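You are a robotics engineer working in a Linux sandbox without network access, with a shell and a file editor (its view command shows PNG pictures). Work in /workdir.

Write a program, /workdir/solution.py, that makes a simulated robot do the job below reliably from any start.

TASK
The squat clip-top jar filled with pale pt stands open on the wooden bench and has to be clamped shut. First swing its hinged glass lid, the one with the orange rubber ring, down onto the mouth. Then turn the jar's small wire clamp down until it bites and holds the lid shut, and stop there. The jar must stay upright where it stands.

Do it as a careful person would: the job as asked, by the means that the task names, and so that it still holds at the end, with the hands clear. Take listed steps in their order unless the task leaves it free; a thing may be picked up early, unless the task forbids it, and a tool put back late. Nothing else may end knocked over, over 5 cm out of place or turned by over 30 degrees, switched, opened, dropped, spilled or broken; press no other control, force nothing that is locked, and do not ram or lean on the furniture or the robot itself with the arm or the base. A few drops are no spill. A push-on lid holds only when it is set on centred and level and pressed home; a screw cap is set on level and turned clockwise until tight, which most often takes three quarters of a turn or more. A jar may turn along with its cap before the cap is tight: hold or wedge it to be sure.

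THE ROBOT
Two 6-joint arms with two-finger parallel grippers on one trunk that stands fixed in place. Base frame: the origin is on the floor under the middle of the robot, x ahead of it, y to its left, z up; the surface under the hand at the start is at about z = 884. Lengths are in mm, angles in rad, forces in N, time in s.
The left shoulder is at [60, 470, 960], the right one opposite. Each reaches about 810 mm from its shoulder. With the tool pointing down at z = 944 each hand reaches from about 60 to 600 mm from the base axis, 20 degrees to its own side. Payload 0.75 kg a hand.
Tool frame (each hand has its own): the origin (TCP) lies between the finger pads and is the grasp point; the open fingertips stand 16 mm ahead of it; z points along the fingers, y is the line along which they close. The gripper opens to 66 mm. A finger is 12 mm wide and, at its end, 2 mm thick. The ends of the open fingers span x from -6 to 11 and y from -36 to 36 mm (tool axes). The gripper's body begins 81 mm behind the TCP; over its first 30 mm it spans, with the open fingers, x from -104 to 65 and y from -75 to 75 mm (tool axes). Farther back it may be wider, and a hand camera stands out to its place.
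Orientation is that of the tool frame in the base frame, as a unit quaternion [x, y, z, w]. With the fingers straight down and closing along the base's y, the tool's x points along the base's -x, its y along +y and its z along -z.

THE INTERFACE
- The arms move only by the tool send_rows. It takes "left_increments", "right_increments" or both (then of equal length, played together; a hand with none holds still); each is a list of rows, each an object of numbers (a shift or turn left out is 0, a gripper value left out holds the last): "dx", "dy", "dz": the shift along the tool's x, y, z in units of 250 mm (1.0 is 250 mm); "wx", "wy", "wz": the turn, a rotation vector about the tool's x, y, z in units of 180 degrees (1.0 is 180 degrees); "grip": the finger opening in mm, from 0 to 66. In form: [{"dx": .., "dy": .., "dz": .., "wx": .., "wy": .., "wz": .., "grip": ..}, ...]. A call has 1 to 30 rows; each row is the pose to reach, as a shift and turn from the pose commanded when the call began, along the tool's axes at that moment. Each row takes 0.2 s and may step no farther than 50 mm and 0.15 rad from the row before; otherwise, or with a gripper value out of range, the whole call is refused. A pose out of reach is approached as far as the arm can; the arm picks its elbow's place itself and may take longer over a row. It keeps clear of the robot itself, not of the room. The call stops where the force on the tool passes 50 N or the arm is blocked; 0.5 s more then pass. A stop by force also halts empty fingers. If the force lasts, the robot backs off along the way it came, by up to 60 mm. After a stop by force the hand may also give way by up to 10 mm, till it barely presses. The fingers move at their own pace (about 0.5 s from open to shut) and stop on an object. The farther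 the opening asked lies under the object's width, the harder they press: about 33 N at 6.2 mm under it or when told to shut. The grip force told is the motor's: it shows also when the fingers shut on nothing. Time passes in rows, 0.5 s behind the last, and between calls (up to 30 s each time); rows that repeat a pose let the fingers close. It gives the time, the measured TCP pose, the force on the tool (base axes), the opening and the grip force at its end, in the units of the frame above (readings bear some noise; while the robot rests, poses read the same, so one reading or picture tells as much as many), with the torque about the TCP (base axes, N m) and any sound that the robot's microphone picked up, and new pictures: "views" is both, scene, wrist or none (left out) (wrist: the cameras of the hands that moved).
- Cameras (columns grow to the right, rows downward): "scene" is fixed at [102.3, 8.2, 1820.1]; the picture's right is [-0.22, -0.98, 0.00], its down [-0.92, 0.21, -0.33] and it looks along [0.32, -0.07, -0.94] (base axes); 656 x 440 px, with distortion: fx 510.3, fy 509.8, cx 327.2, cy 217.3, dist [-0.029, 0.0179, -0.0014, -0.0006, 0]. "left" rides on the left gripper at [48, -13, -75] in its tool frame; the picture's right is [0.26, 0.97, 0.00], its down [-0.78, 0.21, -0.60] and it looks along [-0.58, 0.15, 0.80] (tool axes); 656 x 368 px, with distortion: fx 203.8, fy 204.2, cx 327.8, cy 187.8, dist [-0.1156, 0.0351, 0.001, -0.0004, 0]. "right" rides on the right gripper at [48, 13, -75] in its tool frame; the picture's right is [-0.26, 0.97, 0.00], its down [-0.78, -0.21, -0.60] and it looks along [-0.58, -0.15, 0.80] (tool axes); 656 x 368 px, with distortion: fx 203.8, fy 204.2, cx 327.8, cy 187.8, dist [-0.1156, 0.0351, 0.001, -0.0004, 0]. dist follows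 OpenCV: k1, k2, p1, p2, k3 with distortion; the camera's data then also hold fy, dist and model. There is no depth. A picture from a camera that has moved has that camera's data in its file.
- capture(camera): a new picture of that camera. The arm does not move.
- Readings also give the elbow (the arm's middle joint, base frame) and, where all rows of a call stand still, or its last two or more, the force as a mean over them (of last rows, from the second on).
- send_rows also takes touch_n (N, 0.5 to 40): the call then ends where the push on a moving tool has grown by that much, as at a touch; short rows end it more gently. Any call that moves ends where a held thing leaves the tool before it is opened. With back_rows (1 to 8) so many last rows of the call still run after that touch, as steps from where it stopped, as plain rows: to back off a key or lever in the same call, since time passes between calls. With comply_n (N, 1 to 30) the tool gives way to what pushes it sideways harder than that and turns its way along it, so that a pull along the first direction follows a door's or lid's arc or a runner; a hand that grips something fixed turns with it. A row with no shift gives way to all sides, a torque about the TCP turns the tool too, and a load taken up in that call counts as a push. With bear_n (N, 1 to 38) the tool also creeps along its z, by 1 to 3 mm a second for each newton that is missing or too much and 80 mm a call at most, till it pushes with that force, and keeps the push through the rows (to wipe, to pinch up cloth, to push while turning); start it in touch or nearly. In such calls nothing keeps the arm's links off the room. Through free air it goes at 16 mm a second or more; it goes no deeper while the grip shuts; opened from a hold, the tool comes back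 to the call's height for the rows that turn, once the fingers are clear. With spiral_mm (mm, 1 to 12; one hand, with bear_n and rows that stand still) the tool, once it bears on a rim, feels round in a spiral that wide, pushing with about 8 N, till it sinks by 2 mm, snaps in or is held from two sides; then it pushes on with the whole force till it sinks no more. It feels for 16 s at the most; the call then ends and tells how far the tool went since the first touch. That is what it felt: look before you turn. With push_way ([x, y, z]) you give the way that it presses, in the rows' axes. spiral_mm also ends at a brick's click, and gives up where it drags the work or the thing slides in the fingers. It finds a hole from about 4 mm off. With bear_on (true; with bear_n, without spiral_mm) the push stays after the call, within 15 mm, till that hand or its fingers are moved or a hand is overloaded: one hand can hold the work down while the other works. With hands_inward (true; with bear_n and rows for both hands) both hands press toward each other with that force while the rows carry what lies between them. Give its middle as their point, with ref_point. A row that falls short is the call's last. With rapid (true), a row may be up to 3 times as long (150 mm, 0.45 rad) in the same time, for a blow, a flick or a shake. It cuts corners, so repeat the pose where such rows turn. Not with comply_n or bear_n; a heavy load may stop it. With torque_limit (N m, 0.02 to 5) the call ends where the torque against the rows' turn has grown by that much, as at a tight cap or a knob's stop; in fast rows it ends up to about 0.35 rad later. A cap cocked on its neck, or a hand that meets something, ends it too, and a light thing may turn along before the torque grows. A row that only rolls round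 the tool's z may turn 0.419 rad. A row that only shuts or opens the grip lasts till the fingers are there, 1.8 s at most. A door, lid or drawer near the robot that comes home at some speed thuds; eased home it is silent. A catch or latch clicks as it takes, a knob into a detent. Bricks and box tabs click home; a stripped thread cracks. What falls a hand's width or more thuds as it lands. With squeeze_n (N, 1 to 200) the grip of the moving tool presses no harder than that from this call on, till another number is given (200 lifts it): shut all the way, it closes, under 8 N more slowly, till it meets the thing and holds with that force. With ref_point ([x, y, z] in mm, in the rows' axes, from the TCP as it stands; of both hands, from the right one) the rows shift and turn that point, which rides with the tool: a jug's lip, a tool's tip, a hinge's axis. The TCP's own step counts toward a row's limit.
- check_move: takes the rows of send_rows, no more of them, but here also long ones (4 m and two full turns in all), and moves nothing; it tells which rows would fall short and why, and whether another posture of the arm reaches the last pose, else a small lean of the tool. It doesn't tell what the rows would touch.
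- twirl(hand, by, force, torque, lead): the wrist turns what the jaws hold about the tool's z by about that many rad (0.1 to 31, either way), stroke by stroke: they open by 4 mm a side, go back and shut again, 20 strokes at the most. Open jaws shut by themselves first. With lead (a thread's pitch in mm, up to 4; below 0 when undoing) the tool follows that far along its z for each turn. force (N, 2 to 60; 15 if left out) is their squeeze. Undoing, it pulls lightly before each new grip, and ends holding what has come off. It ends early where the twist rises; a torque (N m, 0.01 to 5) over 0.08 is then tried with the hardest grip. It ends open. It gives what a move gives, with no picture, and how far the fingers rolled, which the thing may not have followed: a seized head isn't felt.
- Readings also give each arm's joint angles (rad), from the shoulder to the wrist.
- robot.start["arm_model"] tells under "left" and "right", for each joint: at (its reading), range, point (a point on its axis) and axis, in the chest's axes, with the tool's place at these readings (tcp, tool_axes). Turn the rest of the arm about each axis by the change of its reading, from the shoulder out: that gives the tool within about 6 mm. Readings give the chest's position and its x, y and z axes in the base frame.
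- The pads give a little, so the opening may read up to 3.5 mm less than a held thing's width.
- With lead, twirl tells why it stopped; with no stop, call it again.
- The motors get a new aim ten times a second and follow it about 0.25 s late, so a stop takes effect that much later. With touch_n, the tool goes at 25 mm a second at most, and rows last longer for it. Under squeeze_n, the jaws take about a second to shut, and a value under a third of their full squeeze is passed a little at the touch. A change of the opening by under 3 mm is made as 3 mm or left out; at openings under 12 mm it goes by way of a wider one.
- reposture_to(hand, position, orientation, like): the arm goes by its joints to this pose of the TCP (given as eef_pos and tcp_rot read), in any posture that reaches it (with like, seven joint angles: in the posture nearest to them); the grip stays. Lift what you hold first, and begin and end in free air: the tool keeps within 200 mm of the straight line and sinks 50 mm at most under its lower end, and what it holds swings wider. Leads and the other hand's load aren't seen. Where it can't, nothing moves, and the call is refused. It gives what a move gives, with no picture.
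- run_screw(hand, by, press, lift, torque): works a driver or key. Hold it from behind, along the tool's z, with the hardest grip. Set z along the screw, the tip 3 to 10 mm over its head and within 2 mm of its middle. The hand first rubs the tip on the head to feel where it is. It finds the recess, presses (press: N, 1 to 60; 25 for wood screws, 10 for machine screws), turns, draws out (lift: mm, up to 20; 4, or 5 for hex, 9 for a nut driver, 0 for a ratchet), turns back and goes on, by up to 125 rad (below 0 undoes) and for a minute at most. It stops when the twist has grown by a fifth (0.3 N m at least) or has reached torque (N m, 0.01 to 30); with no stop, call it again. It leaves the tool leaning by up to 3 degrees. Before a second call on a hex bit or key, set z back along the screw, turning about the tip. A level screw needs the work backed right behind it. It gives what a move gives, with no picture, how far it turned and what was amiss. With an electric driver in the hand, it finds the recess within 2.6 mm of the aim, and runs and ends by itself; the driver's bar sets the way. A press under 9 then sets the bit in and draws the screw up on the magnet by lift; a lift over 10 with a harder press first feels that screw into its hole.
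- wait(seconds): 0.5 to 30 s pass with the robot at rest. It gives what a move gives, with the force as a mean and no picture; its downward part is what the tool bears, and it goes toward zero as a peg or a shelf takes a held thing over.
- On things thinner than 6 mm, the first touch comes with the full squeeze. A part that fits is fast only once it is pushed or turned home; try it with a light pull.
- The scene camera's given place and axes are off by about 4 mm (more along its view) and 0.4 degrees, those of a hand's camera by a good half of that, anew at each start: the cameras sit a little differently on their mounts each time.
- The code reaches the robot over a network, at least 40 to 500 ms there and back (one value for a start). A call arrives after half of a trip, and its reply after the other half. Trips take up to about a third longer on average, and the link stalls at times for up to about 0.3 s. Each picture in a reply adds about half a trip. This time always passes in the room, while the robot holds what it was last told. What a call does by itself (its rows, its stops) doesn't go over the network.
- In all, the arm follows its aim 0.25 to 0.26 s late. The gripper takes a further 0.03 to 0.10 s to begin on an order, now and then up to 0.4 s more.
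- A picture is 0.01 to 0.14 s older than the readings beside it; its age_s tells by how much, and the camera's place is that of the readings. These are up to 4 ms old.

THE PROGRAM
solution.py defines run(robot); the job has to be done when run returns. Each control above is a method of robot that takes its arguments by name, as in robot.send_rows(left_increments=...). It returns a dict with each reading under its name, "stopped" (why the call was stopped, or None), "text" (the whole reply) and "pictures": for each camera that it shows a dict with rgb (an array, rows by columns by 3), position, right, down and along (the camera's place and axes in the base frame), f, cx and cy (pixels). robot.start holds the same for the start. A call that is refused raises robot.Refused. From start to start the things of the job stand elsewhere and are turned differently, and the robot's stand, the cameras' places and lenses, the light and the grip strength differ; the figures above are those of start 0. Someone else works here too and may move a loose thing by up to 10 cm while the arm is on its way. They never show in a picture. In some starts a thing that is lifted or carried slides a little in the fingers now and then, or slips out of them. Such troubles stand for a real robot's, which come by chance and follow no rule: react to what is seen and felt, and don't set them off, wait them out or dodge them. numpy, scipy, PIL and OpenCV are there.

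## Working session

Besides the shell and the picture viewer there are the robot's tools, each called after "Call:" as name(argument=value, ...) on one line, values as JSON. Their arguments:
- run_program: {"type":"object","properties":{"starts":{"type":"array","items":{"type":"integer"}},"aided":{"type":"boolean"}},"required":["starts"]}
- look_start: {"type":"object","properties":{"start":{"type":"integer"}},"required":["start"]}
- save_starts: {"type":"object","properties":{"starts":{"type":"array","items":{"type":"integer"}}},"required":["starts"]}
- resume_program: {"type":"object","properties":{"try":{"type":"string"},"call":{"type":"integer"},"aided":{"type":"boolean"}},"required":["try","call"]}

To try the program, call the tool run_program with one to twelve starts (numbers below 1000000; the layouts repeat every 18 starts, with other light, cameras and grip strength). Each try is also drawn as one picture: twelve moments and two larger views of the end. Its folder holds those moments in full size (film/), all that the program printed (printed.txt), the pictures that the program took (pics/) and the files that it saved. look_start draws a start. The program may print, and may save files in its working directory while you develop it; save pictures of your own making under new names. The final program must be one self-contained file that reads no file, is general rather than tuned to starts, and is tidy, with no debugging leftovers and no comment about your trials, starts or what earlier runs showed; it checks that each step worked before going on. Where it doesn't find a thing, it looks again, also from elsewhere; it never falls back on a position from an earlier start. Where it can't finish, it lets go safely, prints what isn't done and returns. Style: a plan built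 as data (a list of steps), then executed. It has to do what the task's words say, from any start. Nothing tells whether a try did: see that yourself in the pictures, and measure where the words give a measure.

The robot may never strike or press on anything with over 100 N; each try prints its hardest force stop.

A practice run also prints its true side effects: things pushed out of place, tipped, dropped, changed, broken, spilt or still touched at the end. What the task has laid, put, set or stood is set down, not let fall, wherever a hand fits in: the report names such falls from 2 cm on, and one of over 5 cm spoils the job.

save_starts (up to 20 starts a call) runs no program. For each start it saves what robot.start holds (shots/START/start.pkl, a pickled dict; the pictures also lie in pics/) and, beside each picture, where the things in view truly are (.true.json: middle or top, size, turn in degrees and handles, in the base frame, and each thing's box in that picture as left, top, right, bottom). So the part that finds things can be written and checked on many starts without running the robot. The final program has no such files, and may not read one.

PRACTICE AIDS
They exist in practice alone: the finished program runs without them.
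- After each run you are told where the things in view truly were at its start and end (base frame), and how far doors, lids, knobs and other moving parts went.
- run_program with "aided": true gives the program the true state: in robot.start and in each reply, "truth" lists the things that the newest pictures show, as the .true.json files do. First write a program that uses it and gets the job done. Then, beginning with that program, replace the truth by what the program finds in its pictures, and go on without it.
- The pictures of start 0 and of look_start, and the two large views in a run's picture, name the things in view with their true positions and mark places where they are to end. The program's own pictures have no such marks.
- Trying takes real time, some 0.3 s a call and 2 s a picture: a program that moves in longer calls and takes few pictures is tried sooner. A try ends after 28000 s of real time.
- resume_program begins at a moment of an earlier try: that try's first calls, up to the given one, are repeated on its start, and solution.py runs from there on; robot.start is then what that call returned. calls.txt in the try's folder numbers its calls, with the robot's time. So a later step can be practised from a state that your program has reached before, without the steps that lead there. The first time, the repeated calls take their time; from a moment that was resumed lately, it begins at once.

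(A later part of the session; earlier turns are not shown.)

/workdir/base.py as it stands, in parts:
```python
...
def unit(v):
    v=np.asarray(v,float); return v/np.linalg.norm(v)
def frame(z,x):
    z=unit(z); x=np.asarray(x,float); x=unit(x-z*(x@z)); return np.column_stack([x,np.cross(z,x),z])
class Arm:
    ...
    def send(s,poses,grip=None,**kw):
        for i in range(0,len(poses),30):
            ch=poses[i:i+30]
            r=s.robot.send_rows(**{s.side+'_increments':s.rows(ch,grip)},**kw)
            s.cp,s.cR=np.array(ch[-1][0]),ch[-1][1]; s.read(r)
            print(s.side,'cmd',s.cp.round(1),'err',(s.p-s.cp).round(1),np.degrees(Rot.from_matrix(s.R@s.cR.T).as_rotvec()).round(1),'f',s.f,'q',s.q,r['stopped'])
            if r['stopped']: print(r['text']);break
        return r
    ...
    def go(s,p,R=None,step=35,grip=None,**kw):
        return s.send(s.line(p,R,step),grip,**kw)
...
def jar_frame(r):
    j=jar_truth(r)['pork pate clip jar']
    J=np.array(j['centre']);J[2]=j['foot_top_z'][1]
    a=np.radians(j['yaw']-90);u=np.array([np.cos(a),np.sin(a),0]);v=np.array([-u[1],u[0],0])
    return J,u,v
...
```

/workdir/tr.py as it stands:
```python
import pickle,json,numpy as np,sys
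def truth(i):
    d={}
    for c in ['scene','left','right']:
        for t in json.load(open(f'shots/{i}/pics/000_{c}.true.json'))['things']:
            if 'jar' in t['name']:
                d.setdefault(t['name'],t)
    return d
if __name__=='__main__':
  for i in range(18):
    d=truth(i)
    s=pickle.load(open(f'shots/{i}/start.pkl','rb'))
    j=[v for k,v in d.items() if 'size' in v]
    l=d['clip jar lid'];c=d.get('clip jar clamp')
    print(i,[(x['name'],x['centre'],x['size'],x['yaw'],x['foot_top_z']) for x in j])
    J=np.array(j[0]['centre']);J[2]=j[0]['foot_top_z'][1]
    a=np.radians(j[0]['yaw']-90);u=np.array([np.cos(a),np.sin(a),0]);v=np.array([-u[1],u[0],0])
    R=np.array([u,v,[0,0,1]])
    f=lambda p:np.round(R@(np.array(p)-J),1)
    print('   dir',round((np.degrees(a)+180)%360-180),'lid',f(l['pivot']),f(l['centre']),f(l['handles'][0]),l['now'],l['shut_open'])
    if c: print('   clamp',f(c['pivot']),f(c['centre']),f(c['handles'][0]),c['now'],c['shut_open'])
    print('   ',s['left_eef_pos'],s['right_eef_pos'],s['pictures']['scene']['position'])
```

Call:
run_program(starts=[0], aided=true)

```text
start 0: the program ran to its end; ended at 23 s after 21 calls; force stops 0; side effects: none; picture: runs/002_start0/film.png
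truly, at the start (base frame, mm): clip jar lid middle [465.0, -146.0, 1008.0], turned to 125.0 degrees (shut 0.0, open 125.0); clip jar clamp middle [375.0, -22.0, 953.0], turned to 80.0 degrees (shut 0.0, open 80.0); pork pate clip jar middle [416.0, -78.0, 926.0], turned -144.0 degrees; tomato middle [393.0, -350.0, 912.0], turned -96.0 degrees; tomato middle [326.0, -367.0, 911.0], turned -126.0 degrees; tomato middle [456.0, -378.0, 912.0], turned 12.0 degrees; tomato middle [401.0, -419.0, 911.0], turned 172.0 degrees; tomato middle [333.0, -442.0, 911.0], turned 5.0 degrees; kernel bowl middle [567.0, -249.0, 907.0], turned -178.0 degrees; crown cap middle [531.0, 242.0, 891.0], turned -178.0 degrees; tomato middle [386.0, -486.0, 913.0], turned -56.0 degrees; tomato tray middle [390.0, -485.0, 909.0], turned -88.0 degrees; tomato middle [322.0, -511.0, 912.0], turned -174.0 degrees; crown cap middle [530.0, 279.0, 891.0], turned -178.0 degrees; tomato middle [460.0, -477.0, 912.0], turned 54.0 degrees; crown cap dish middle [549.0, 261.0, 893.0], turned -178.0 degrees
truly, at the end (base frame, mm): clip jar lid middle [465.0, -146.0, 1008.0], turned to 125.0 degrees (shut 0.0, open 125.0); clip jar clamp middle [375.0, -22.0, 953.0], turned to 80.0 degrees (shut 0.0, open 80.0); stoned cherry dish middle [614.0, 133.0, 902.0], turned -178.0 degrees; cherry stoner plunger middle [699.0, 136.0, 1139.0], slid to -0.0 (shut 0.0, open 58.0); crown cap dish middle [549.0, 261.0, 893.0], turned -178.0 degrees; pork pate clip jar middle [416.0, -78.0, 926.0], turned -144.0 degrees; crown cap middle [530.0, 279.0, 891.0], turned -178.0 degrees; crown cap middle [567.0, 280.0, 891.0], turned -178.0 degrees; tomato middle [333.0, -442.0, 911.0], turned 5.0 degrees;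 tomato middle [322.0, -511.0, 912.0], turned -174.0 degrees; tomato middle [386.0, -486.0, 913.0], turned -56.0 degrees; tomato middle [326.0, -367.0, 911.0], turned -126.0 degrees; tomato middle [401.0, -419.0, 911.0], turned 172.0 degrees; tomato middle [384.0, -555.0, 912.0], turned 117.0 degrees; tomato tray middle [390.0, -485.0, 909.0], turned -88.0 degrees; tomato middle [393.0, -350.0, 912.0], turned -96.0 degrees
truly, parts that move: clip jar lid turns from 0 (shut) to 125 (open) degrees: 125 at the start, 125 to 125 on the way, 125 at the end; clip jar clamp turns from 0 (shut) to 80 (open) degrees: 80 at the start, 80 to 80 on the way, 80 at the end; cherry stoner plunger slides from 0 (shut) to 58 (open) mm: -0 at the start, -0 to -0 on the way, -0 at the end
axis': [0.81, 0.59, 0.0], 'pivot': [386.0, -38.0, 955.0], 'now': 80.0, 'shut_open': [0.0, 80.0]}, {'name': 'pork pate clip jar', 'centre': [416.0, -78.0, 926.0], 'size': [90.0, 90.0, 85.0], 'yaw': -144.0, 'tilt': 0, 'foot_top_z': [884.0, 969.0]}]
left cmd [ 496.9  -19.2 1019. ] err [-107.7  174.4   74. ] [ 0.3  0.1 43.7] f [-14.6   8.7  -8. ] q [ 0.552  0.171  0.     1.337  0.503  1.443 -1.216] None
taken
[{'name': 'clip jar lid', 'centre': [465.0, -146.0, 1008.0], 'handles': [[480.0, -166.0, 1043.0]], 'moves': 'turns', 'axis': [0.81, 0.59, 0.0], 'pivot': [445.0, -119.0, 971.0], 'now': 125.0, 'shut_open': [0.0, 125.0]}, {'name': 'clip jar clamp', 'centre': [375.0, -22.0, 953.0], 'handles': [[368.0, -12.0, 951.0]], 'moves': 'turns', 'axis': [0.81, 0.59, 0.0], 'pivot': [386.0, -38.0, 955.0], 'now': 80.0, 'shut_open': [0.0, 80.0]}, {'name': 'pork pate clip jar', 'centre': [416.0, -78.0, 926.0], 'size': [90.0, 90.0, 85.0], 'yaw': -144.0, 'tilt': 0, 'foot_top_z': [884.0, 969.0]}]
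left cmd [517.8 -90.5 999. ] err [-65.1 207.7  74.7] [ 0.2  0.3 43.4] f [-19.7  11.4 -10.6] q [ 0.548  0.461  0.     0.967  0.503  1.518 -1.183] None
taken
[{'name': 'clip jar lid', 'centre': [465.0, -146.0, 1008.0], 'handles': [[480.0, -166.0, 1043.0]], 'moves': 'turns', 'axis': [0.81, 0.59, 0.0], 'pivot': [445.0, -119.0, 971.0], 'now': 125.0, 'shut_open': [0.0, 125.0]}, {'name': 'clip jar clamp', 'centre': [375.0, -22.0, 953.0], 'handles': [[368.0, -12.0, 951.0]], 'moves': 'turns', 'axis': [0.81, 0.59, 0.0], 'pivot': [386.0, -38.0, 955.0], 'now': 80.0, 'shut_open': [0.0, 80.0]}, {'name': 'pork pate clip jar', 'centre': [416.0, -78.0, 926.0], 'size': [90.0, 90.0, 85.0], 'yaw': -144.0, 'tilt': 0, 'foot_top_z': [884.0, 969.0]}]
t: 22.5
left_eef_pos: [452.7, 117.2, 1073.7]
left_tcp_rot: [0.741, 0.616, -0.207, 0.168]
left_ft_force: [-19.7, 11.4, -10.6]
left_torque: [-0.2, -0.26, 0.1]
left_finger_gap: 65.8
left_gripper_force: 0.1
left_joint angles: [0.548, 0.461, 0.0, 0.967, 0.503, 1.518, -1.183]
left_elbow: [219.1, 372.9, 1202.0]
right_eef_pos: [303.6, -451.2, 1197.4]
right_tcp_rot: [0.001, 1.0, 0.002, -0.008]
right_ft_force: [11.7, 2.3, 12.2]
right_torque: [-0.02, -0.23, -0.08]
right_finger_gap: 66.0
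right_gripper_force: 0.1
right_joint angles: [0.073, -0.269, 0.0, 1.382, 0.003, 2.042, 0.077]
right_elbow: [38.0, -471.9, 1265.1]
left joints allow a turn about the tool's z of: [1.745, -4.189]
chest position: [0.1, 0.1, 959.9]
chest axes: [[1.0, 0.0, 0.0], [0.0, 1.0, 0.0], [0.0, 0.0, 1.0]]
```

```bash
cd /workdir; grep -v "^\[{" runs/002_start0/printed.txt; cat runs/002_start0/calls.txt | cut -c1-200; ls -R runs/002_start0
```

```text
right cmd [ 300. -450. 1200.] err [ 3.9  0.4 -2.1] [0.7 0.3 0.1] f [12.6  2.  12.5] q [ 0.08  -0.267  0.     1.381  0.003  2.042  0.08 ] None
left cmd [ 369.   -13.3 1069. ] err [-75.5  81.4  77.1] [ 0.3  0.1 43.6] f [ -9.1  13.3 -10.1] q [1.044e+00 6.270e-01 0.000e+00 3.120e-01 2.000e-03 2.210e+00 8.620e-01] None
taken
left cmd [369.  -13.3 994. ] err [-73.9  78.7  63.8] [ 2.1  0.2 43.3] f [ 11.4 -22.7   9. ] q [1.044 0.431 0.    0.974 0.    1.773 0.857] None
taken
left cmd [369.  -13.3 994. ] err [-73.9  79.7  63. ] [ 1.7  0.3 43.3] f [ 2.5 -6.1 -2.8] q [1.042 0.422 0.    0.99  0.002 1.761 0.855] None
taken
left cmd [351.3  11.  994. ] err [-82.8  62.1  64.5] [ 1.5  0.1 43.6] f [ 11.5 -19.7   8.2] q [1.087 0.339 0.    1.115 0.    1.714 0.904] None
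left cmd [351.3  11.  924. ] err [-85.4  63.   67.2] [ 2.   0.5 43.8] f [  6.6 -17.2   1.8] q [ 1.232  0.201  0.     1.583 -0.34   1.215  1.143] None
taken
left cmd [ 369.   -13.3 1069. ] err [-75.7  82.7  77.2] [-0.1 -0.2 43.4] f [-11.   17.7 -13.4] q [ 1.045  0.583  0.     0.394 -0.003  2.162  0.857] None
left cmd [ 443.2    3.6 1069. ] err [-104.5  124.7   64.7] [ 1.7  0.5 43.6] f [ 16.8 -21.8  16. ] q [ 0.887  0.403  0.     0.754  0.     2.016 -0.867] None
left cmd [425.2   2.9 959. ] err [-98.5 115.9  65.8] [ 1.7  0.4 43.4] f [ 13.7 -15.8   4.9] q [ 0.922  0.304  0.     1.279 -0.002  1.587 -0.834] None
taken
left cmd [411.3   5.1 939. ] err [-98.4 105.2  67.2] [ 1.7  0.2 43. ] f [ 11.3 -12.2   3. ] q [ 0.764  0.101  0.     1.714  0.496  1.096 -1.173] None
taken
left cmd [ 496.9  -19.2 1019. ] err [-107.7  174.4   74. ] [ 0.3  0.1 43.7] f [-14.6   8.7  -8. ] q [ 0.552  0.171  0.     1.337  0.503  1.443 -1.216] None
taken
left cmd [517.8 -90.5 999. ] err [-65.1 207.7  74.7] [ 0.2  0.3 43.4] f [-19.7  11.4 -10.6] q [ 0.548  0.461  0.     0.967  0.503  1.518 -1.183] None
taken
t: 22.5
left_eef_pos: [452.7, 117.2, 1073.7]
left_tcp_rot: [0.741, 0.616, -0.207, 0.168]
left_ft_force: [-19.7, 11.4, -10.6]
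left_torque: [-0.2, -0.26, 0.1]
left_finger_gap: 65.8
left_gripper_force: 0.1
left_joint angles: [0.548, 0.461, 0.0, 0.967, 0.503, 1.518, -1.183]
left_elbow: [219.1, 372.9, 1202.0]
right_eef_pos: [303.6, -451.2, 1197.4]
right_tcp_rot: [0.001, 1.0, 0.002, -0.008]
right_ft_force: [11.7, 2.3, 12.2]
right_torque: [-0.02, -0.23, -0.08]
right_finger_gap: 66.0
right_gripper_force: 0.1
right_joint angles: [0.073, -0.269, 0.0, 1.382, 0.003, 2.042, 0.077]
right_elbow: [38.0, -471.9, 1265.1]
left joints allow a turn about the tool's z of: [1.745, -4.189]
chest position: [0.1, 0.1, 959.9]
chest axes: [[1.0, 0.0, 0.0], [0.0, 1.0, 0.0], [0.0, 0.0, 1.0]]
1 2.2 s send_rows
2 3.4 s send_rows
3 3.6 s capture
4 5.0 s send_rows
5 5.2 s capture
6 6.6 s send_rows
7 6.8 s capture
8 7.1 s capture
9 8.6 s send_rows
10 10.0 s send_rows
11 10.2 s capture
12 12.1 s send_rows
13 15.4 s send_rows
14 16.9 s send_rows
15 17.1 s capture
16 18.9 s send_rows
17 19.1 s capture
18 20.9 s send_rows
19 21.1 s capture
20 22.5 s send_rows
21 22.7 s capture
runs/002_start0:
calls.txt
film
film.png
log.pkl
pics
printed.txt
solution.py

runs/002_start0/film:
00_0s.png
01_0s.png
02_5s.png
03_5s.png
04_7s.png
05_7s.png
06_15s.png
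07_15s.png
08_21s.png
09_21s.png
10_23s.png
11_23s.png

runs/002_start0/pics:
000_left.json
000_left.png
000_right.json
000_right.png
000_scene.json
000_scene.png
003_left.json
003_left.png
005_left.json
005_left.png
008_left.json
008_left.png
009_scene.json
009_scene.png
012_left.json
012_left.png
017_left.json
017_left.png
019_left.json
019_left.png
022_left.json
022_left.png
024_left.json
024_left.png
```

View /workdir/runs/002_start0/film.png

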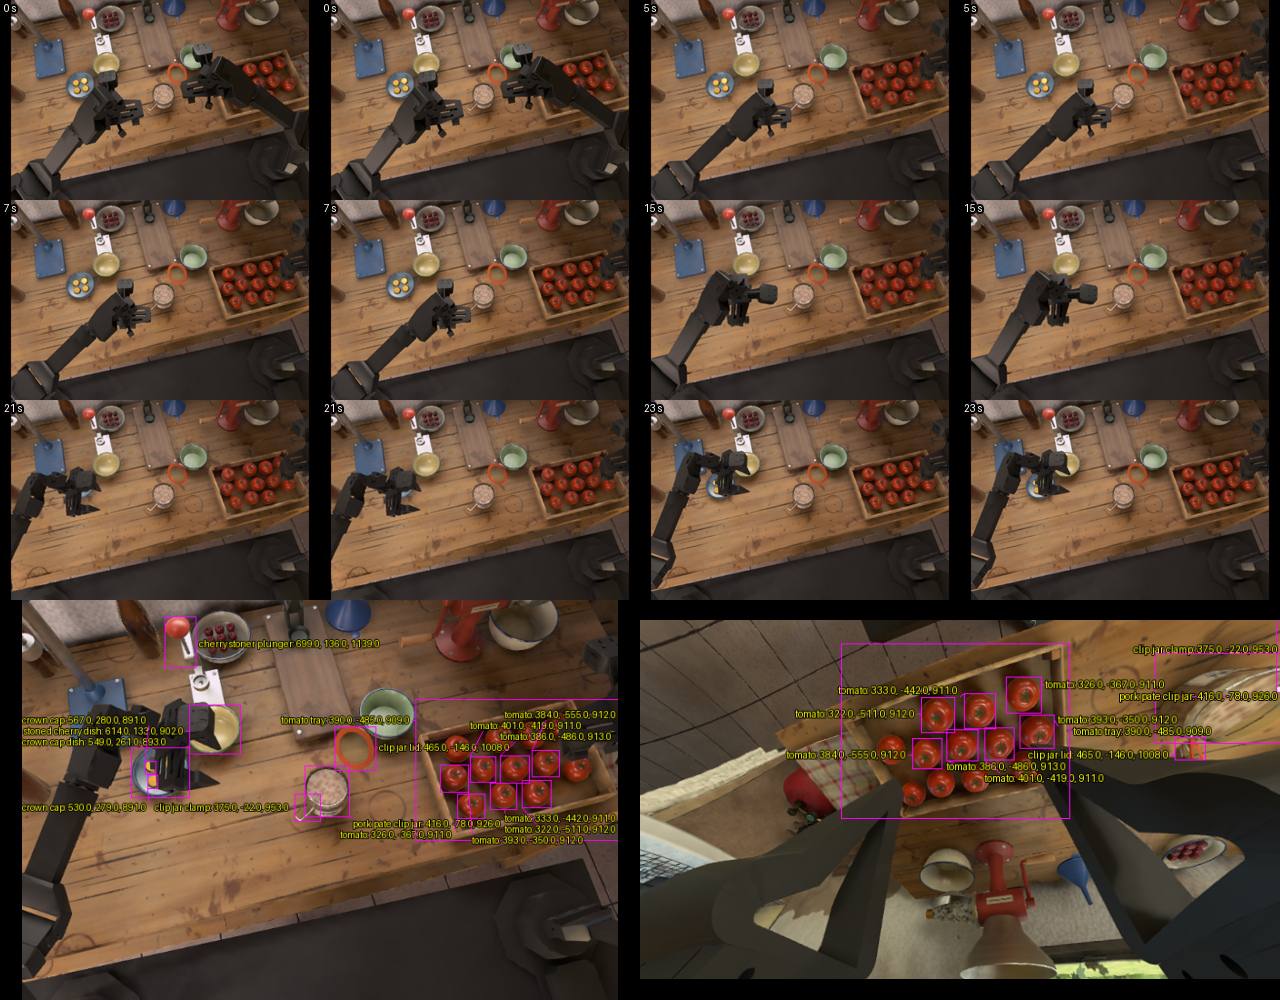

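```bash
cd /workdir; cat >> base.py <<'E'
class Kin:
    def __init__(s,start,side):
        m=start['arm_model'][side]; C=np.array(start['chest axes']).T; o=np.array(start['chest position'])
        s.at=np.array(m['at']); s.rng=np.array(m['range'])
        s.pt=np.array(m['point'])@C.T+o; s.ax=np.array(m['axis'])@C.T
        s.tcp=C@np.array(m['tcp'])+o; s.R0=C@np.array(m['tool_axes']).T
        s.live=[i for i in range(7) if np.linalg.norm(s.ax[i])>.5]
    def fk(s,q,full=False):
        R=np.eye(3);t=np.zeros(3);P=[];A=[]
        for i in s.live:
            P.append(R@s.pt[i]+t);A.append(R@s.ax[i])
            Ri=Rot.from_rotvec(unit(s.ax[i])*(q[i]-s.at[i])).as_matrix()
            t=t+R@(s.pt[i]-Ri@s.pt[i]);R=R@Ri
        if full: return R@s.tcp+t,R@s.R0,np.array(P),np.array(A)
        return R@s.tcp+t,R@s.R0
    def ik(s,p,R,q):
        q=np.array(q,float)
        for _ in range(40):
            p0,R0,P,A=s.fk(q,True)
            e=np.r_[(p-p0)/300,Rot.from_matrix(R@R0.T).as_rotvec()]
            if np.linalg.norm(e)<1e-4: return q
            Jm=np.vstack([np.cross(A,p0-P).T/300,A.T])
            d=np.linalg.solve(Jm.T@Jm+1e-4*np.eye(6),Jm.T@e)
            q[s.live]+=d*min(1,.4/np.abs(d).max())
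        return None
E
python3 -c "
from base import *
s=pickle.load(open('shots/0/start.pkl','rb'))
K=Kin(s,'left')
print(K.fk(K.at),Rot.from_quat(s['left_tcp_rot']).as_matrix())
print(K.fk([0.548, 0.461, 0.0, 0.967, 0.503, 1.518, -1.183]),Rot.from_quat([0.741, 0.616, -0.207, 0.168]).as_matrix())
for z in [920,950,1000,1050,1080,1100,1150]:
  out=[]
  for r in range(300,760,40):
    q=K.ik(np.array([60+r*.6,470-r*.8,z]),frame(-Z,[-1,0,0]),[1,0,0,1.3,0,1.7,1])
    out.append('%d:%s'%(r,'--' if q is None else '%.2f/%.2f'%(q[3],q[5])))
  print(z,*out)
from tr import truth
for i in range(18):
  j=truth(i)['pork pate clip jar']; c=np.array(j['centre'])
  o=[]
  for y in (470,-470):
    d=c[:2]-[60,y]; o+= [round(np.linalg.norm(d)), round((j['yaw']-90-np.degrees(np.arctan2(d[1],d[0]))+180)%360-180)]
  print(i,o)
"

```

```text
(array([ 277.72607,   86.91672, 1161.3    ]), array([[-1.00000015e+00, -1.00030000e-04, -7.59667000e-03],
       [-2.00000000e-04,  9.99900120e-01,  1.11022800e-02],
       [ 7.60000000e-03,  1.11000000e-02, -9.99900000e-01]])) [[-9.99968001e-01  3.99983601e-05 -7.99967201e-03]
 [-3.99983601e-05  9.99950002e-01  9.99959002e-03]
 [ 7.99967201e-03  9.99959002e-03 -9.99918003e-01]]
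(array([ 453.11800461,  117.37878291, 1073.37948756]), array([[ 0.15407021,  0.9829261 , -0.10020339],
       [ 0.8441695 , -0.18366005, -0.50367679],
       [-0.51351565, -0.00698126, -0.85805009]])) [[ 0.15506047  0.98284731 -0.09983694]
 [ 0.84368904 -0.18432189 -0.50419664]
 [-0.51395044 -0.00605036 -0.85779854]]
920 300:2.15/1.07 340:2.00/1.10 380:1.84/1.14 420:1.67/1.19 460:1.47/1.26 500:1.24/1.35 540:0.95/1.48 580:0.43/1.72 620:-- 660:-- 700:-- 740:--
950 300:2.09/1.18 340:1.94/1.20 380:1.78/1.23 420:1.61/1.28 460:1.41/1.35 500:1.17/1.44 540:0.86/1.57 580:-- 620:-- 660:-- 700:-- 740:--
1000 300:1.96/1.35 340:1.82/1.36 380:1.67/1.39 420:1.49/1.44 460:1.28/1.50 500:1.03/1.60 540:0.64/1.76 580:-- 620:-- 660:-- 700:-- 740:--
1050 300:1.82/1.52 340:1.68/1.53 380:1.52/1.55 420:1.33/1.60 460:1.11/1.67 500:0.81/1.79 540:-- 580:-- 620:-- 660:-- 700:-- 740:--
1080 300:1.72/1.62 340:1.58/1.63 380:1.42/1.65 420:1.22/1.70 460:0.98/1.78 500:0.60/1.94 540:-- 580:-- 620:-- 660:-- 700:-- 740:--
1100 300:1.65/1.68 340:1.50/1.69 380:1.34/1.72 420:1.14/1.78 460:0.87/1.87 500:0.33/2.10 540:-- 580:-- 620:-- 660:-- 700:-- 740:--
1150 300:1.44/1.86 340:1.29/1.87 380:1.10/1.91 420:0.86/1.99 460:0.39/2.18 500:-- 540:-- 580:-- 620:-- 660:-- 700:-- 740:--
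0 [653, -177, 530, 78]
1 [678, 25, 620, -68]
2 [636, 68, 567, -35]
3 [618, 149, 603, 48]
4 [608, 94, 601, -8]
5 [764, -147, 434, 113]
6 [668, -172, 617, 94]
7 [598, 13, 625, -87]
8 [634, 66, 750, -19]
9 [491, 71, 649, -40]
10 [572, 15, 596, -92]
11 [599, -162, 593, 94]
12 [719, 66, 467, -37]
13 [660, -43, 610, -139]
14 [544, -111, 675, 149]
15 [603, -143, 608, 115]
16 [636, 98, 545, -7]
17 [651, 111, 687, 22]
```

```bash
cd /workdir; cat >> base.py <<'E'
def lean(side,p,tilt,roll=0,az=0):
    sh=np.array([60,470 if side=='left' else -470]); d=np.array(p[:2])-sh; a=np.arctan2(d[1],d[0])+np.radians(az)
    r=np.array([np.cos(a),np.sin(a),0]); t=np.radians(tilt)
    z=r*np.sin(t)-Z*np.cos(t); x=-r*np.cos(t)-Z*np.sin(t)
    return frame(z,x)@Rot.from_rotvec([0,0,np.radians(roll)]).as_matrix()
def jgo(A,K,p,R,seed=None,**kw):
    q0=K.ik(A.cp,A.cR,A.q); q1=K.ik(np.array(p,float),R,q0 if seed is None else seed)
    assert q1 is not None and (q1>=K.rng[:,0]).all() and (q1<=K.rng[:,1]).all(),q1
    n=1
    while True:
        P=[K.fk(q0+(q1-q0)*k/n) for k in range(n+1)]
        if all(np.linalg.norm(a[0]-b[0])<35 and Rot.from_matrix(a[1].T@b[1]).magnitude()<.13 for a,b in zip(P,P[1:])): break
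        n+=1
    return A.send([(a,Rot.from_matrix(b).as_matrix()) for a,b in P[1:]],**kw)
E
cat base.py > solution.py; cat >> solution.py <<'E'
def run(robot):
    J,u,v=jar_frame(robot.start)
    L=Arm(robot,'left');Rr=Arm(robot,'right')
    K=Kin(robot.start,'left');KR=Kin(robot.start,'right')
    Rr.go([300,-450,1160])
    log=[]
    def snap(c='left'):
        r=robot.capture(camera=c); log.append(r)
    def g(p,tilt,roll=0,az=0,**kw):
        r=jgo(L,K,p,lean('left',p,tilt,roll,az),**kw); snap(); return r
    g(J+u*80+Z*100,40)
    g(J+u*90+Z*20,30)
    g(J+u*90+Z*20,30,grip=0)
    snap('scene')
    g(J+u*115-Z*35,30,grip=66)
    g(J+u*115+Z*60,30)
    g(J+u*90+Z*60,40,170)
    g(J+u*70+Z*10,50,170)
    r=g(J+u*250+Z*100,30,170)
    print(r['text'])
    def g(p,tilt,roll=0,az=0,**kw):
        r=jgo(Rr,KR,p,lean('right',p,tilt,roll,az),**kw); snap('right'); return r
    g(J+v*120+Z*150,20)
    g(J+v*70+u*50+Z*30,20)
    g(J+v*50+u*70-Z*30,20)
    g(J+v*100+Z*30,20)
    g(J+v*80-u*70+Z*30,20)
    pickle.dump(log,open('log.pkl','wb'))
E
cat > sheet.py <<'E'
import sys,glob
from PIL import Image
fs=sorted(sum([glob.glob(a) for a in sys.argv[2:]],[]))
fs=[f for f in fs if '000_' not in f]
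n=3 if len(fs)>4 else 2
ims=[Image.open(f) for f in fs];h=max(i.height for i in ims)
W=Image.new('RGB',(656*n,h*((len(fs)+n-1)//n)))
for i,f in enumerate(ims): W.paste(f,(656*(i%n),h*(i//n)))
W.save(sys.argv[1]);print([f.split('/')[-1] for f in fs])
E
```

```text
(no output)
```

Call:
run_program(starts=[0], aided=true)

```text
start 0: the program ran to its end; ended at 32 s after 28 calls; force stops 0; side effects: none; picture: runs/003_start0/film.png
truly, at the start (base frame, mm): clip jar lid middle [465.0, -146.0, 1008.0], turned to 125.0 degrees (shut 0.0, open 125.0); clip jar clamp middle [375.0, -22.0, 953.0], turned to 80.0 degrees (shut 0.0, open 80.0); pork pate clip jar middle [416.0, -78.0, 926.0], turned -144.0 degrees; tomato middle [393.0, -350.0, 912.0], turned -96.0 degrees; tomato middle [326.0, -367.0, 911.0], turned -126.0 degrees; tomato middle [456.0, -378.0, 912.0], turned 12.0 degrees; tomato middle [401.0, -419.0, 911.0], turned 172.0 degrees; tomato middle [333.0, -442.0, 911.0], turned 5.0 degrees; kernel bowl middle [567.0, -249.0, 907.0], turned -178.0 degrees; crown cap middle [531.0, 242.0, 891.0], turned -178.0 degrees; tomato middle [386.0, -486.0, 913.0], turned -56.0 degrees; tomato tray middle [390.0, -485.0, 909.0], turned -88.0 degrees; tomato middle [322.0, -511.0, 912.0], turned -174.0 degrees; crown cap middle [530.0, 279.0, 891.0], turned -178.0 degrees; tomato middle [460.0, -477.0, 912.0], turned 54.0 degrees; crown cap dish middle [549.0, 261.0, 893.0], turned -178.0 degrees
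truly, at the end (base frame, mm): clip jar lid middle [474.0, -148.0, 1008.0], turned to 125.0 degrees (shut 0.0, open 125.0); clip jar clamp middle [377.0, -30.0, 953.0], turned to 80.0 degrees (shut 0.0, open 80.0); pork pate clip jar middle [421.0, -83.0, 926.0], turned -140.0 degrees; kernel bowl middle [567.0, -249.0, 907.0], turned -178.0 degrees; tomato middle [456.0, -378.0, 912.0], turned 12.0 degrees; tomato middle [401.0, -419.0, 911.0], turned 172.0 degrees; tomato middle [460.0, -477.0, 912.0], turned 54.0 degrees; tomato middle [386.0, -486.0, 913.0], turned -56.0 degrees; tomato tray middle [390.0, -485.0, 909.0], turned -88.0 degrees; crown cap middle [531.0, 242.0, 891.0], turned -178.0 degrees; crown cap middle [530.0, 279.0, 891.0], turned -178.0 degrees; tomato middle [322.0, -511.0, 912.0], turned -174.0 degrees; crown cap dish middle [549.0, 261.0, 893.0], turned -178.0 degrees; crown cap middle [568.0, 243.0, 891.0], turned -178.0 degrees; crown cap middle [567.0, 280.0, 891.0], turned -178.0 degrees; stoned cherry dish middle [614.0, 133.0, 902.0], turned -178.0 degrees
truly, parts that move: clip jar lid turns from 0 (shut) to 125 (open) degrees: 125 at the start, 125 to 125 on the way, 125 at the end; clip jar clamp turns from 0 (shut) to 80 (open) degrees: 80 at the start, 80 to 80 on the way, 80 at the end; cherry stoner plunger slides from 0 (shut) to 58 (open) mm: -0 at the start, -0 to -0 on the way, -0 at the end
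.6] [-0.8 -0.5 -0.2] f [-0.8 -1.8  4.5] q [ 1.004  0.374  0.     1.361  0.002  0.867 -0.005] None
left cmd [363.1  -5.2 989. ] err [-1.4  0.6  6. ] [-0.4 -0.2 -0.2] f [-2.5  2.9  2.5] q [ 1.004  0.377  0.     1.361  0.003  0.873 -0.005] None
left cmd [348.4  15.  934. ] err [ 0.3 -0.2 -6.3] [ 0.9  0.7 -0.2] f [  8.2 -13.3   0.1] q [ 1.005  0.375  0.     1.587  0.003  0.675 -0.005] None
left cmd [ 348.4   15.  1029. ] err [  1.1   0.8 -16.8] [ 1.6  1.1 -0.1] f [ 0.   1.  -8.6] q [ 1.004  0.305  0.     1.398  0.003  0.948 -0.005] None
left cmd [ 363.1   -5.2 1029. ] err [ -0.1  -1.7 -11.8] [0.9 0.9 0. ] f [  9.3 -15.6   2.3] q [ 1.004  0.3    0.     1.459  0.005  0.705 -2.967] None
left cmd [374.9 -21.4 979. ] err [-0.9 -0.3  9.4] [-0.4 -0.2 -0.1] f [ 2.  -2.6  6. ] q [ 1.002  0.318  0.     1.63   0.     0.312 -2.969] None
left cmd [ 269.1  124.3 1069. ] err [ 3.8 -2.4 -2.6] [-0.2 -0.1  0.2] f [  8.7 -11.2   3. ] q [ 1.021e+00 -1.680e-01  0.000e+00  1.827e+00  2.000e-03  9.530e-01
 -2.971e+00] None
t: 21.4
left_eef_pos: [272.9, 121.9, 1066.4]
left_tcp_rot: [0.88, -0.398, 0.215, 0.147]
left_ft_force: [8.7, -11.2, 3.0]
left_torque: [-0.27, -0.17, 0.01]
left_finger_gap: 65.8
left_gripper_force: 0.0
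left_joint angles: [1.021, -0.168, 0.0, 1.827, 0.002, 0.953, -2.971]
left_elbow: [65.2, 463.0, 1266.1]
right_eef_pos: [302.7, -451.5, 1158.2]
right_tcp_rot: [0.0, 1.0, 0.001, -0.009]
right_ft_force: [12.6, 1.3, 11.1]
right_torque: [-0.07, -0.11, -0.06]
right_finger_gap: 66.0
right_gripper_force: 0.1
right_joint angles: [0.073, -0.321, 0.0, 1.571, 0.003, 1.908, 0.075]
right_elbow: [21.9, -472.9, 1263.1]
left joints allow a turn about the tool's z of: [0.0, -5.934]
chest position: [0.1, 0.1, 959.9]
chest axes: [[1.0, 0.0, 0.0], [0.0, 1.0, 0.0], [0.0, 0.0, 1.0]]
right cmd [ 318.9 -148.5 1119. ] err [-1.4 -4.   1.4] [-0.   0.1 -0.1] f [ -6.5 -10.2  -7.4] q [ 0.888 -0.051  0.     1.47   0.002  1.375 -0.002] None
right cmd [330.  -78.7 999. ] err [ 1.  -0.5  7. ] [ 0.5 -0.3 -0.2] f [2.4 2.3 6.9] q [0.963 0.173 0.    1.573 0.    1.038 0.   ] None
right cmd [334.4 -50.8 939. ] err [0.3 0.5 8.2] [ 0.2 -0.3 -0.1] f [1.2 1.2 5.9] q [ 0.991  0.305  0.     1.585 -0.002  0.897  0.002] None
right cmd [ 335.1 -136.8  999. ] err [ 0.5  4.5 -7.1] [-0.5  0.3  0.4] f [10.6 14.6  1.4] q [ 0.888  0.065  0.     1.759 -0.003  0.977  0.002] None
right cmd [ 392.4 -181.7  999. ] err [-4.1  0.1 -3. ] [-0.2  0.5  0.2] f [-9.9 -8.  -6.7] q [ 0.719  0.065  0.     1.745  0.003  0.991 -0.002] None
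```

```bash
cd /workdir; python3 sheet.py pics/s.png 'runs/003_start0/pics/*.png'
```

```text
['003_left.png', '006_left.png', '008_left.png', '009_scene.png', '011_left.png', '013_left.png', '016_left.png', '018_left.png', '020_left.png', '023_right.png', '025_right.png', '027_right.png', '030_right.png', '032_right.png']
```

View /workdir/pics/s.png

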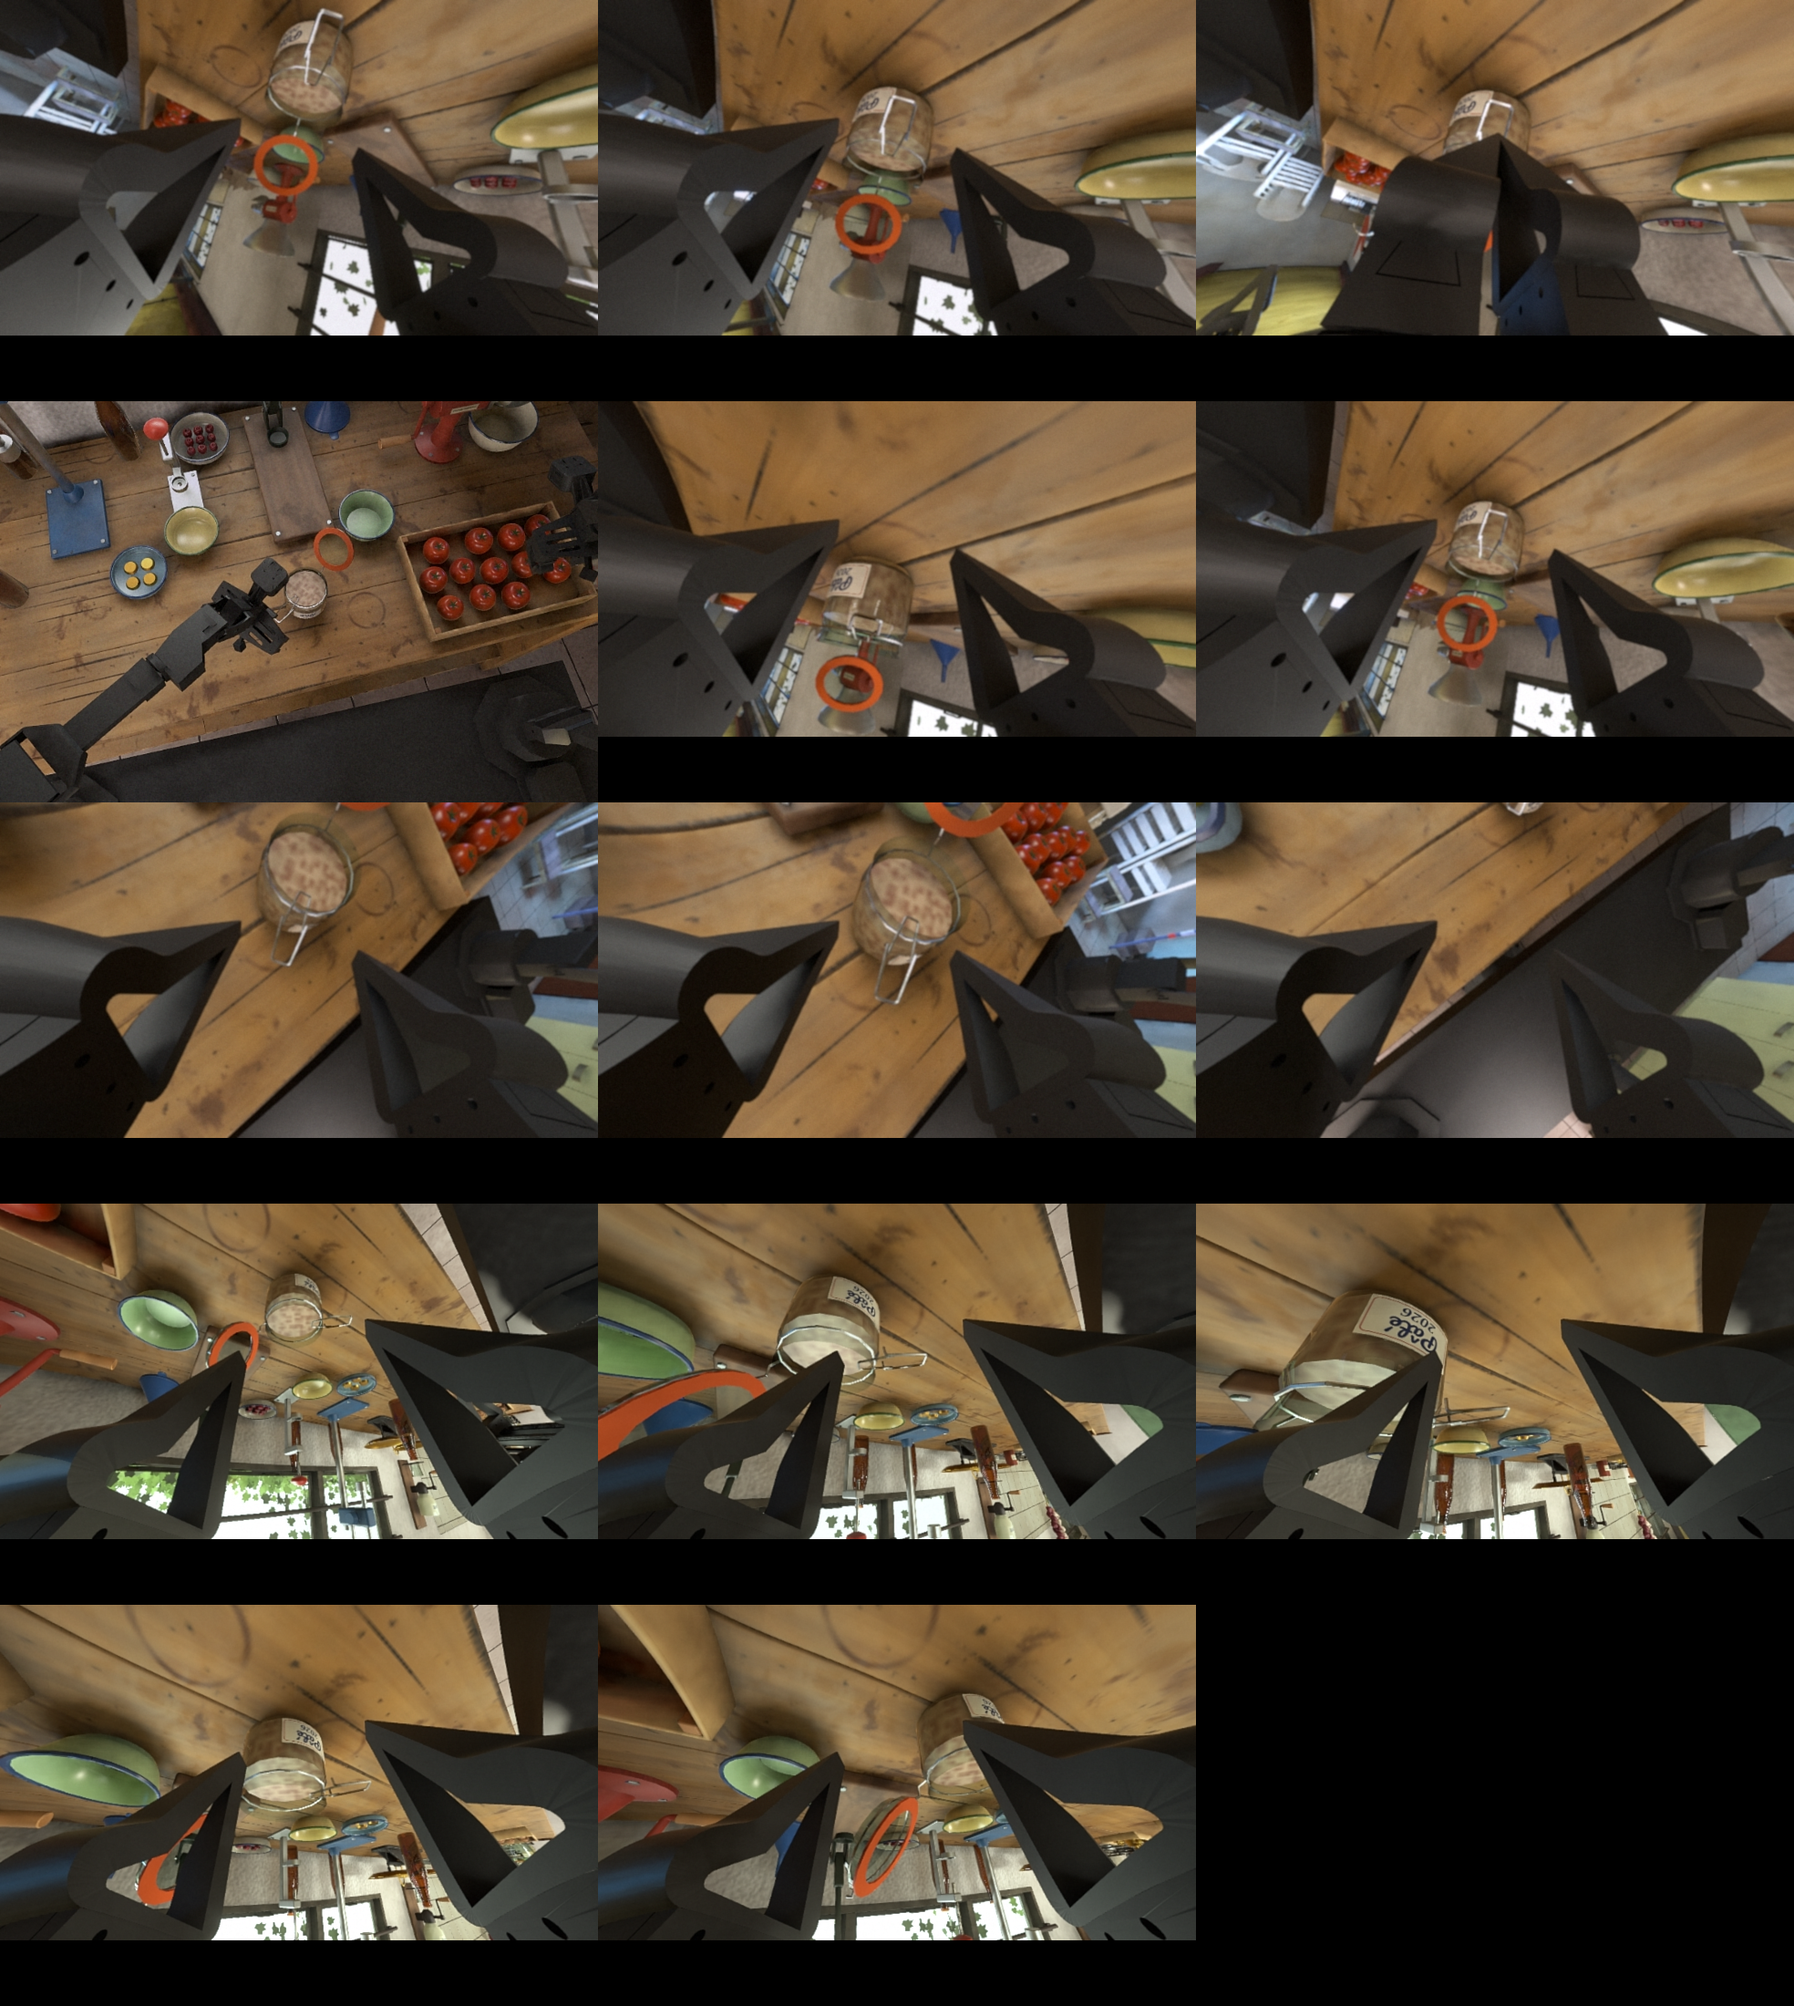

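```bash
cd /workdir; python3 -c "
from PIL import Image
d='runs/003_start0/pics/'
W=Image.new('RGB',(1800,1200))
for i,(f,c,s,r) in enumerate([('003_left',(335,75),75,180),('018_left',(335,130),100,0),('011_left',(295,255),90,180),('025_right',(285,140),90,180),('027_right',(290,215),70,180),('032_right',(330,245),85,180)]):
    im=Image.open(d+f+'.png').crop((c[0]-s,c[1]-s,c[0]+s,c[1]+s)).resize((600,600),Image.LANCZOS).rotate(r)
    W.paste(im,(600*(i%3),600*(i//3)))
W.save('pics/s.png')"
```

```text
(no output)
```

View /workdir/pics/s.png

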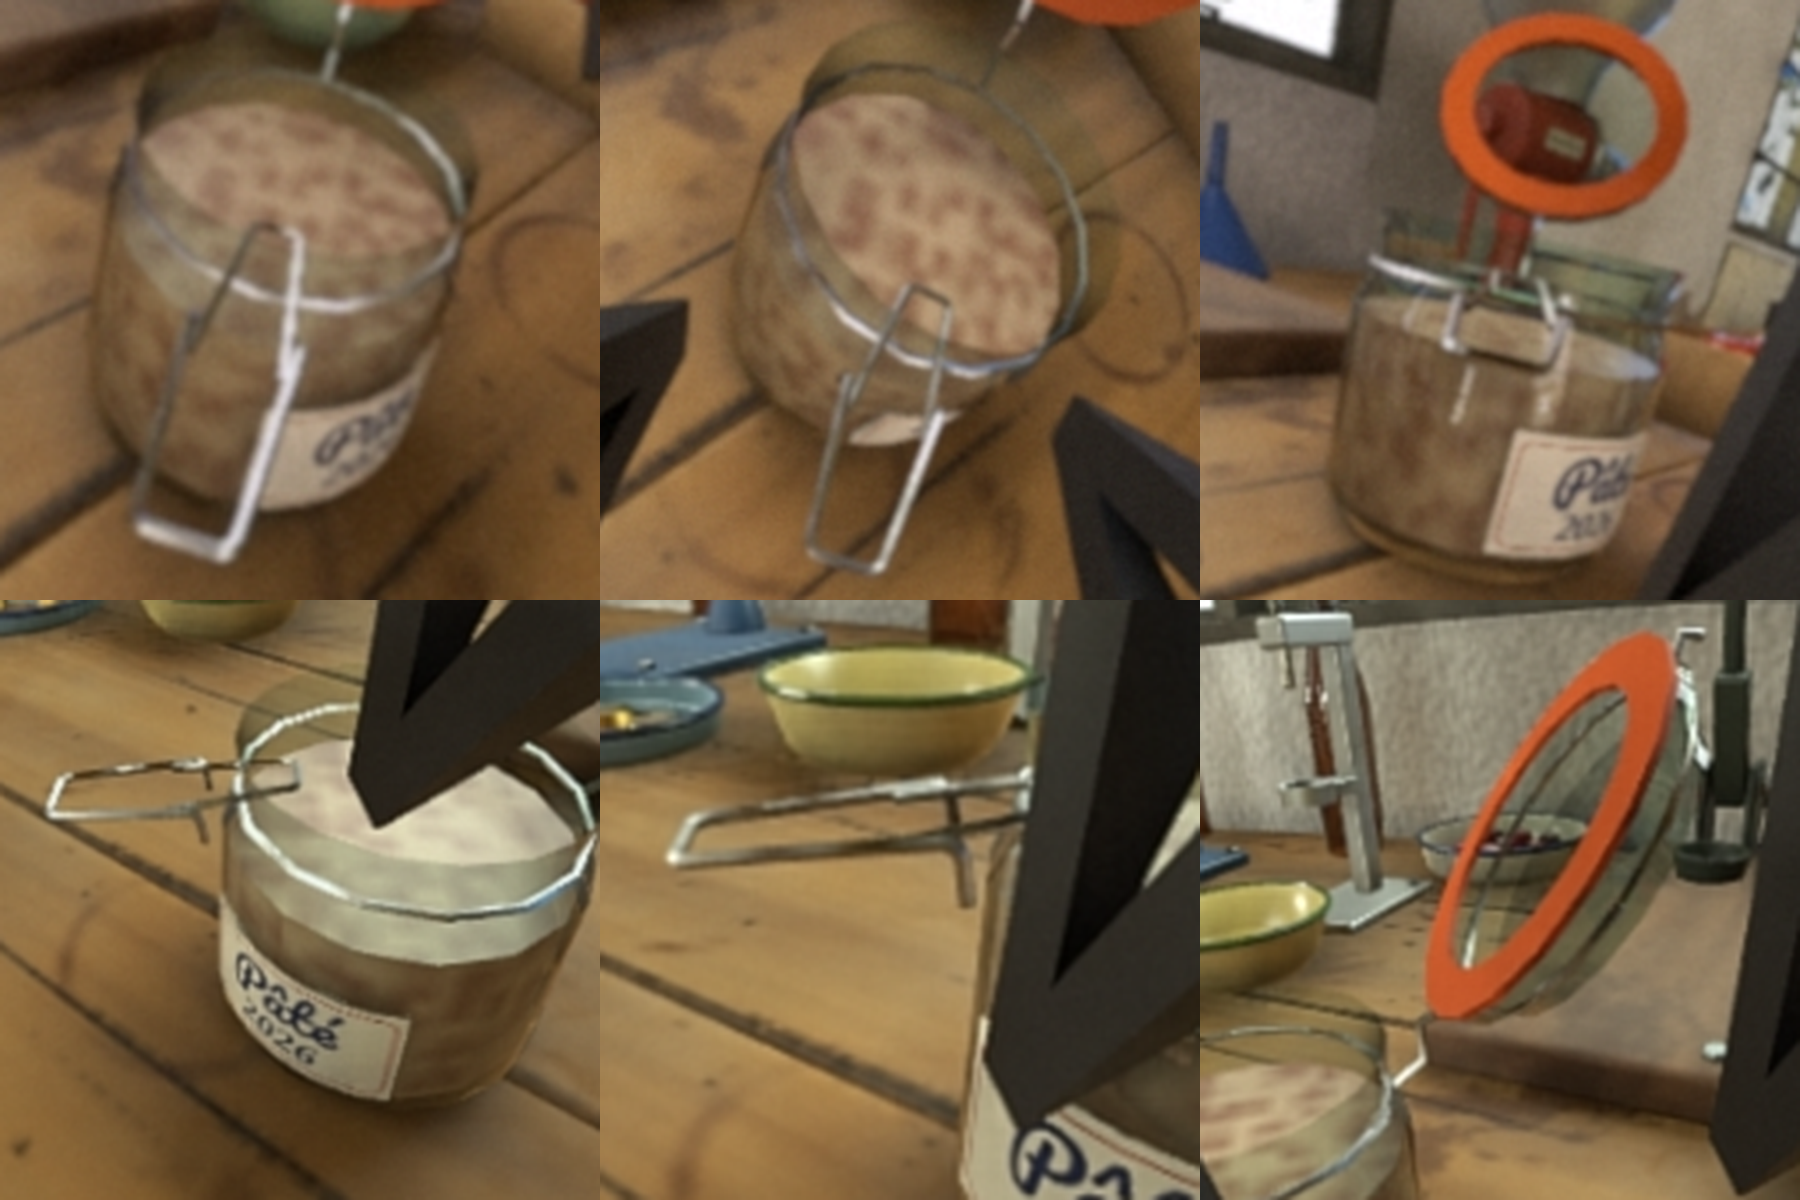

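Call:
save_starts(starts=[18,19,20,21,22,23,24,25,26,27,28,29,30,31,32,33,34,35,50001,777777])

```text
shots/18: start.pkl, pics/000_scene.true.json, pics/000_right.true.json, pics/000_left.true.json
shots/19: start.pkl, pics/000_scene.true.json, pics/000_right.true.json, pics/000_left.true.json
shots/20: start.pkl, pics/000_scene.true.json, pics/000_right.true.json, pics/000_left.true.json
shots/21: start.pkl, pics/000_scene.true.json, pics/000_right.true.json, pics/000_left.true.json
shots/22: start.pkl, pics/000_scene.true.json, pics/000_right.true.json, pics/000_left.true.json
shots/23: start.pkl, pics/000_scene.true.json, pics/000_right.true.json, pics/000_left.true.json
shots/24: start.pkl, pics/000_scene.true.json, pics/000_right.true.json, pics/000_left.true.json
shots/25: start.pkl, pics/000_scene.true.json, pics/000_right.true.json, pics/000_left.true.json
shots/26: start.pkl, pics/000_scene.true.json, pics/000_right.true.json, pics/000_left.true.json
shots/27: start.pkl, pics/000_scene.true.json, pics/000_right.true.json, pics/000_left.true.json
shots/28: start.pkl, pics/000_scene.true.json, pics/000_right.true.json, pics/000_left.true.json
shots/29: start.pkl, pics/000_scene.true.json, pics/000_right.true.json, pics/000_left.true.json
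shots/30: start.pkl, pics/000_scene.true.json, pics/000_right.true.json, pics/000_left.true.json
shots/31: start.pkl, pics/000_scene.true.json, pics/000_right.true.json, pics/000_left.true.json
shots/32: start.pkl, pics/000_scene.true.json, pics/000_right.true.json, pics/000_left.true.json
shots/33: start.pkl, pics/000_scene.true.json, pics/000_right.true.json, pics/000_left.true.json
shots/34: start.pkl, pics/000_scene.true.json, pics/000_right.true.json, pics/000_left.true.json
shots/35: start.pkl, pics/000_scene.true.json, pics/000_right.true.json, pics/000_left.true.json
shots/50001: start.pkl, pics/000_scene.true.json, pics/000_right.true.json, pics/000_left.true.json
shots/777777: start.pkl, pics/000_scene.true.json, pics/000_right.true.json, pics/000_left.true.json
```

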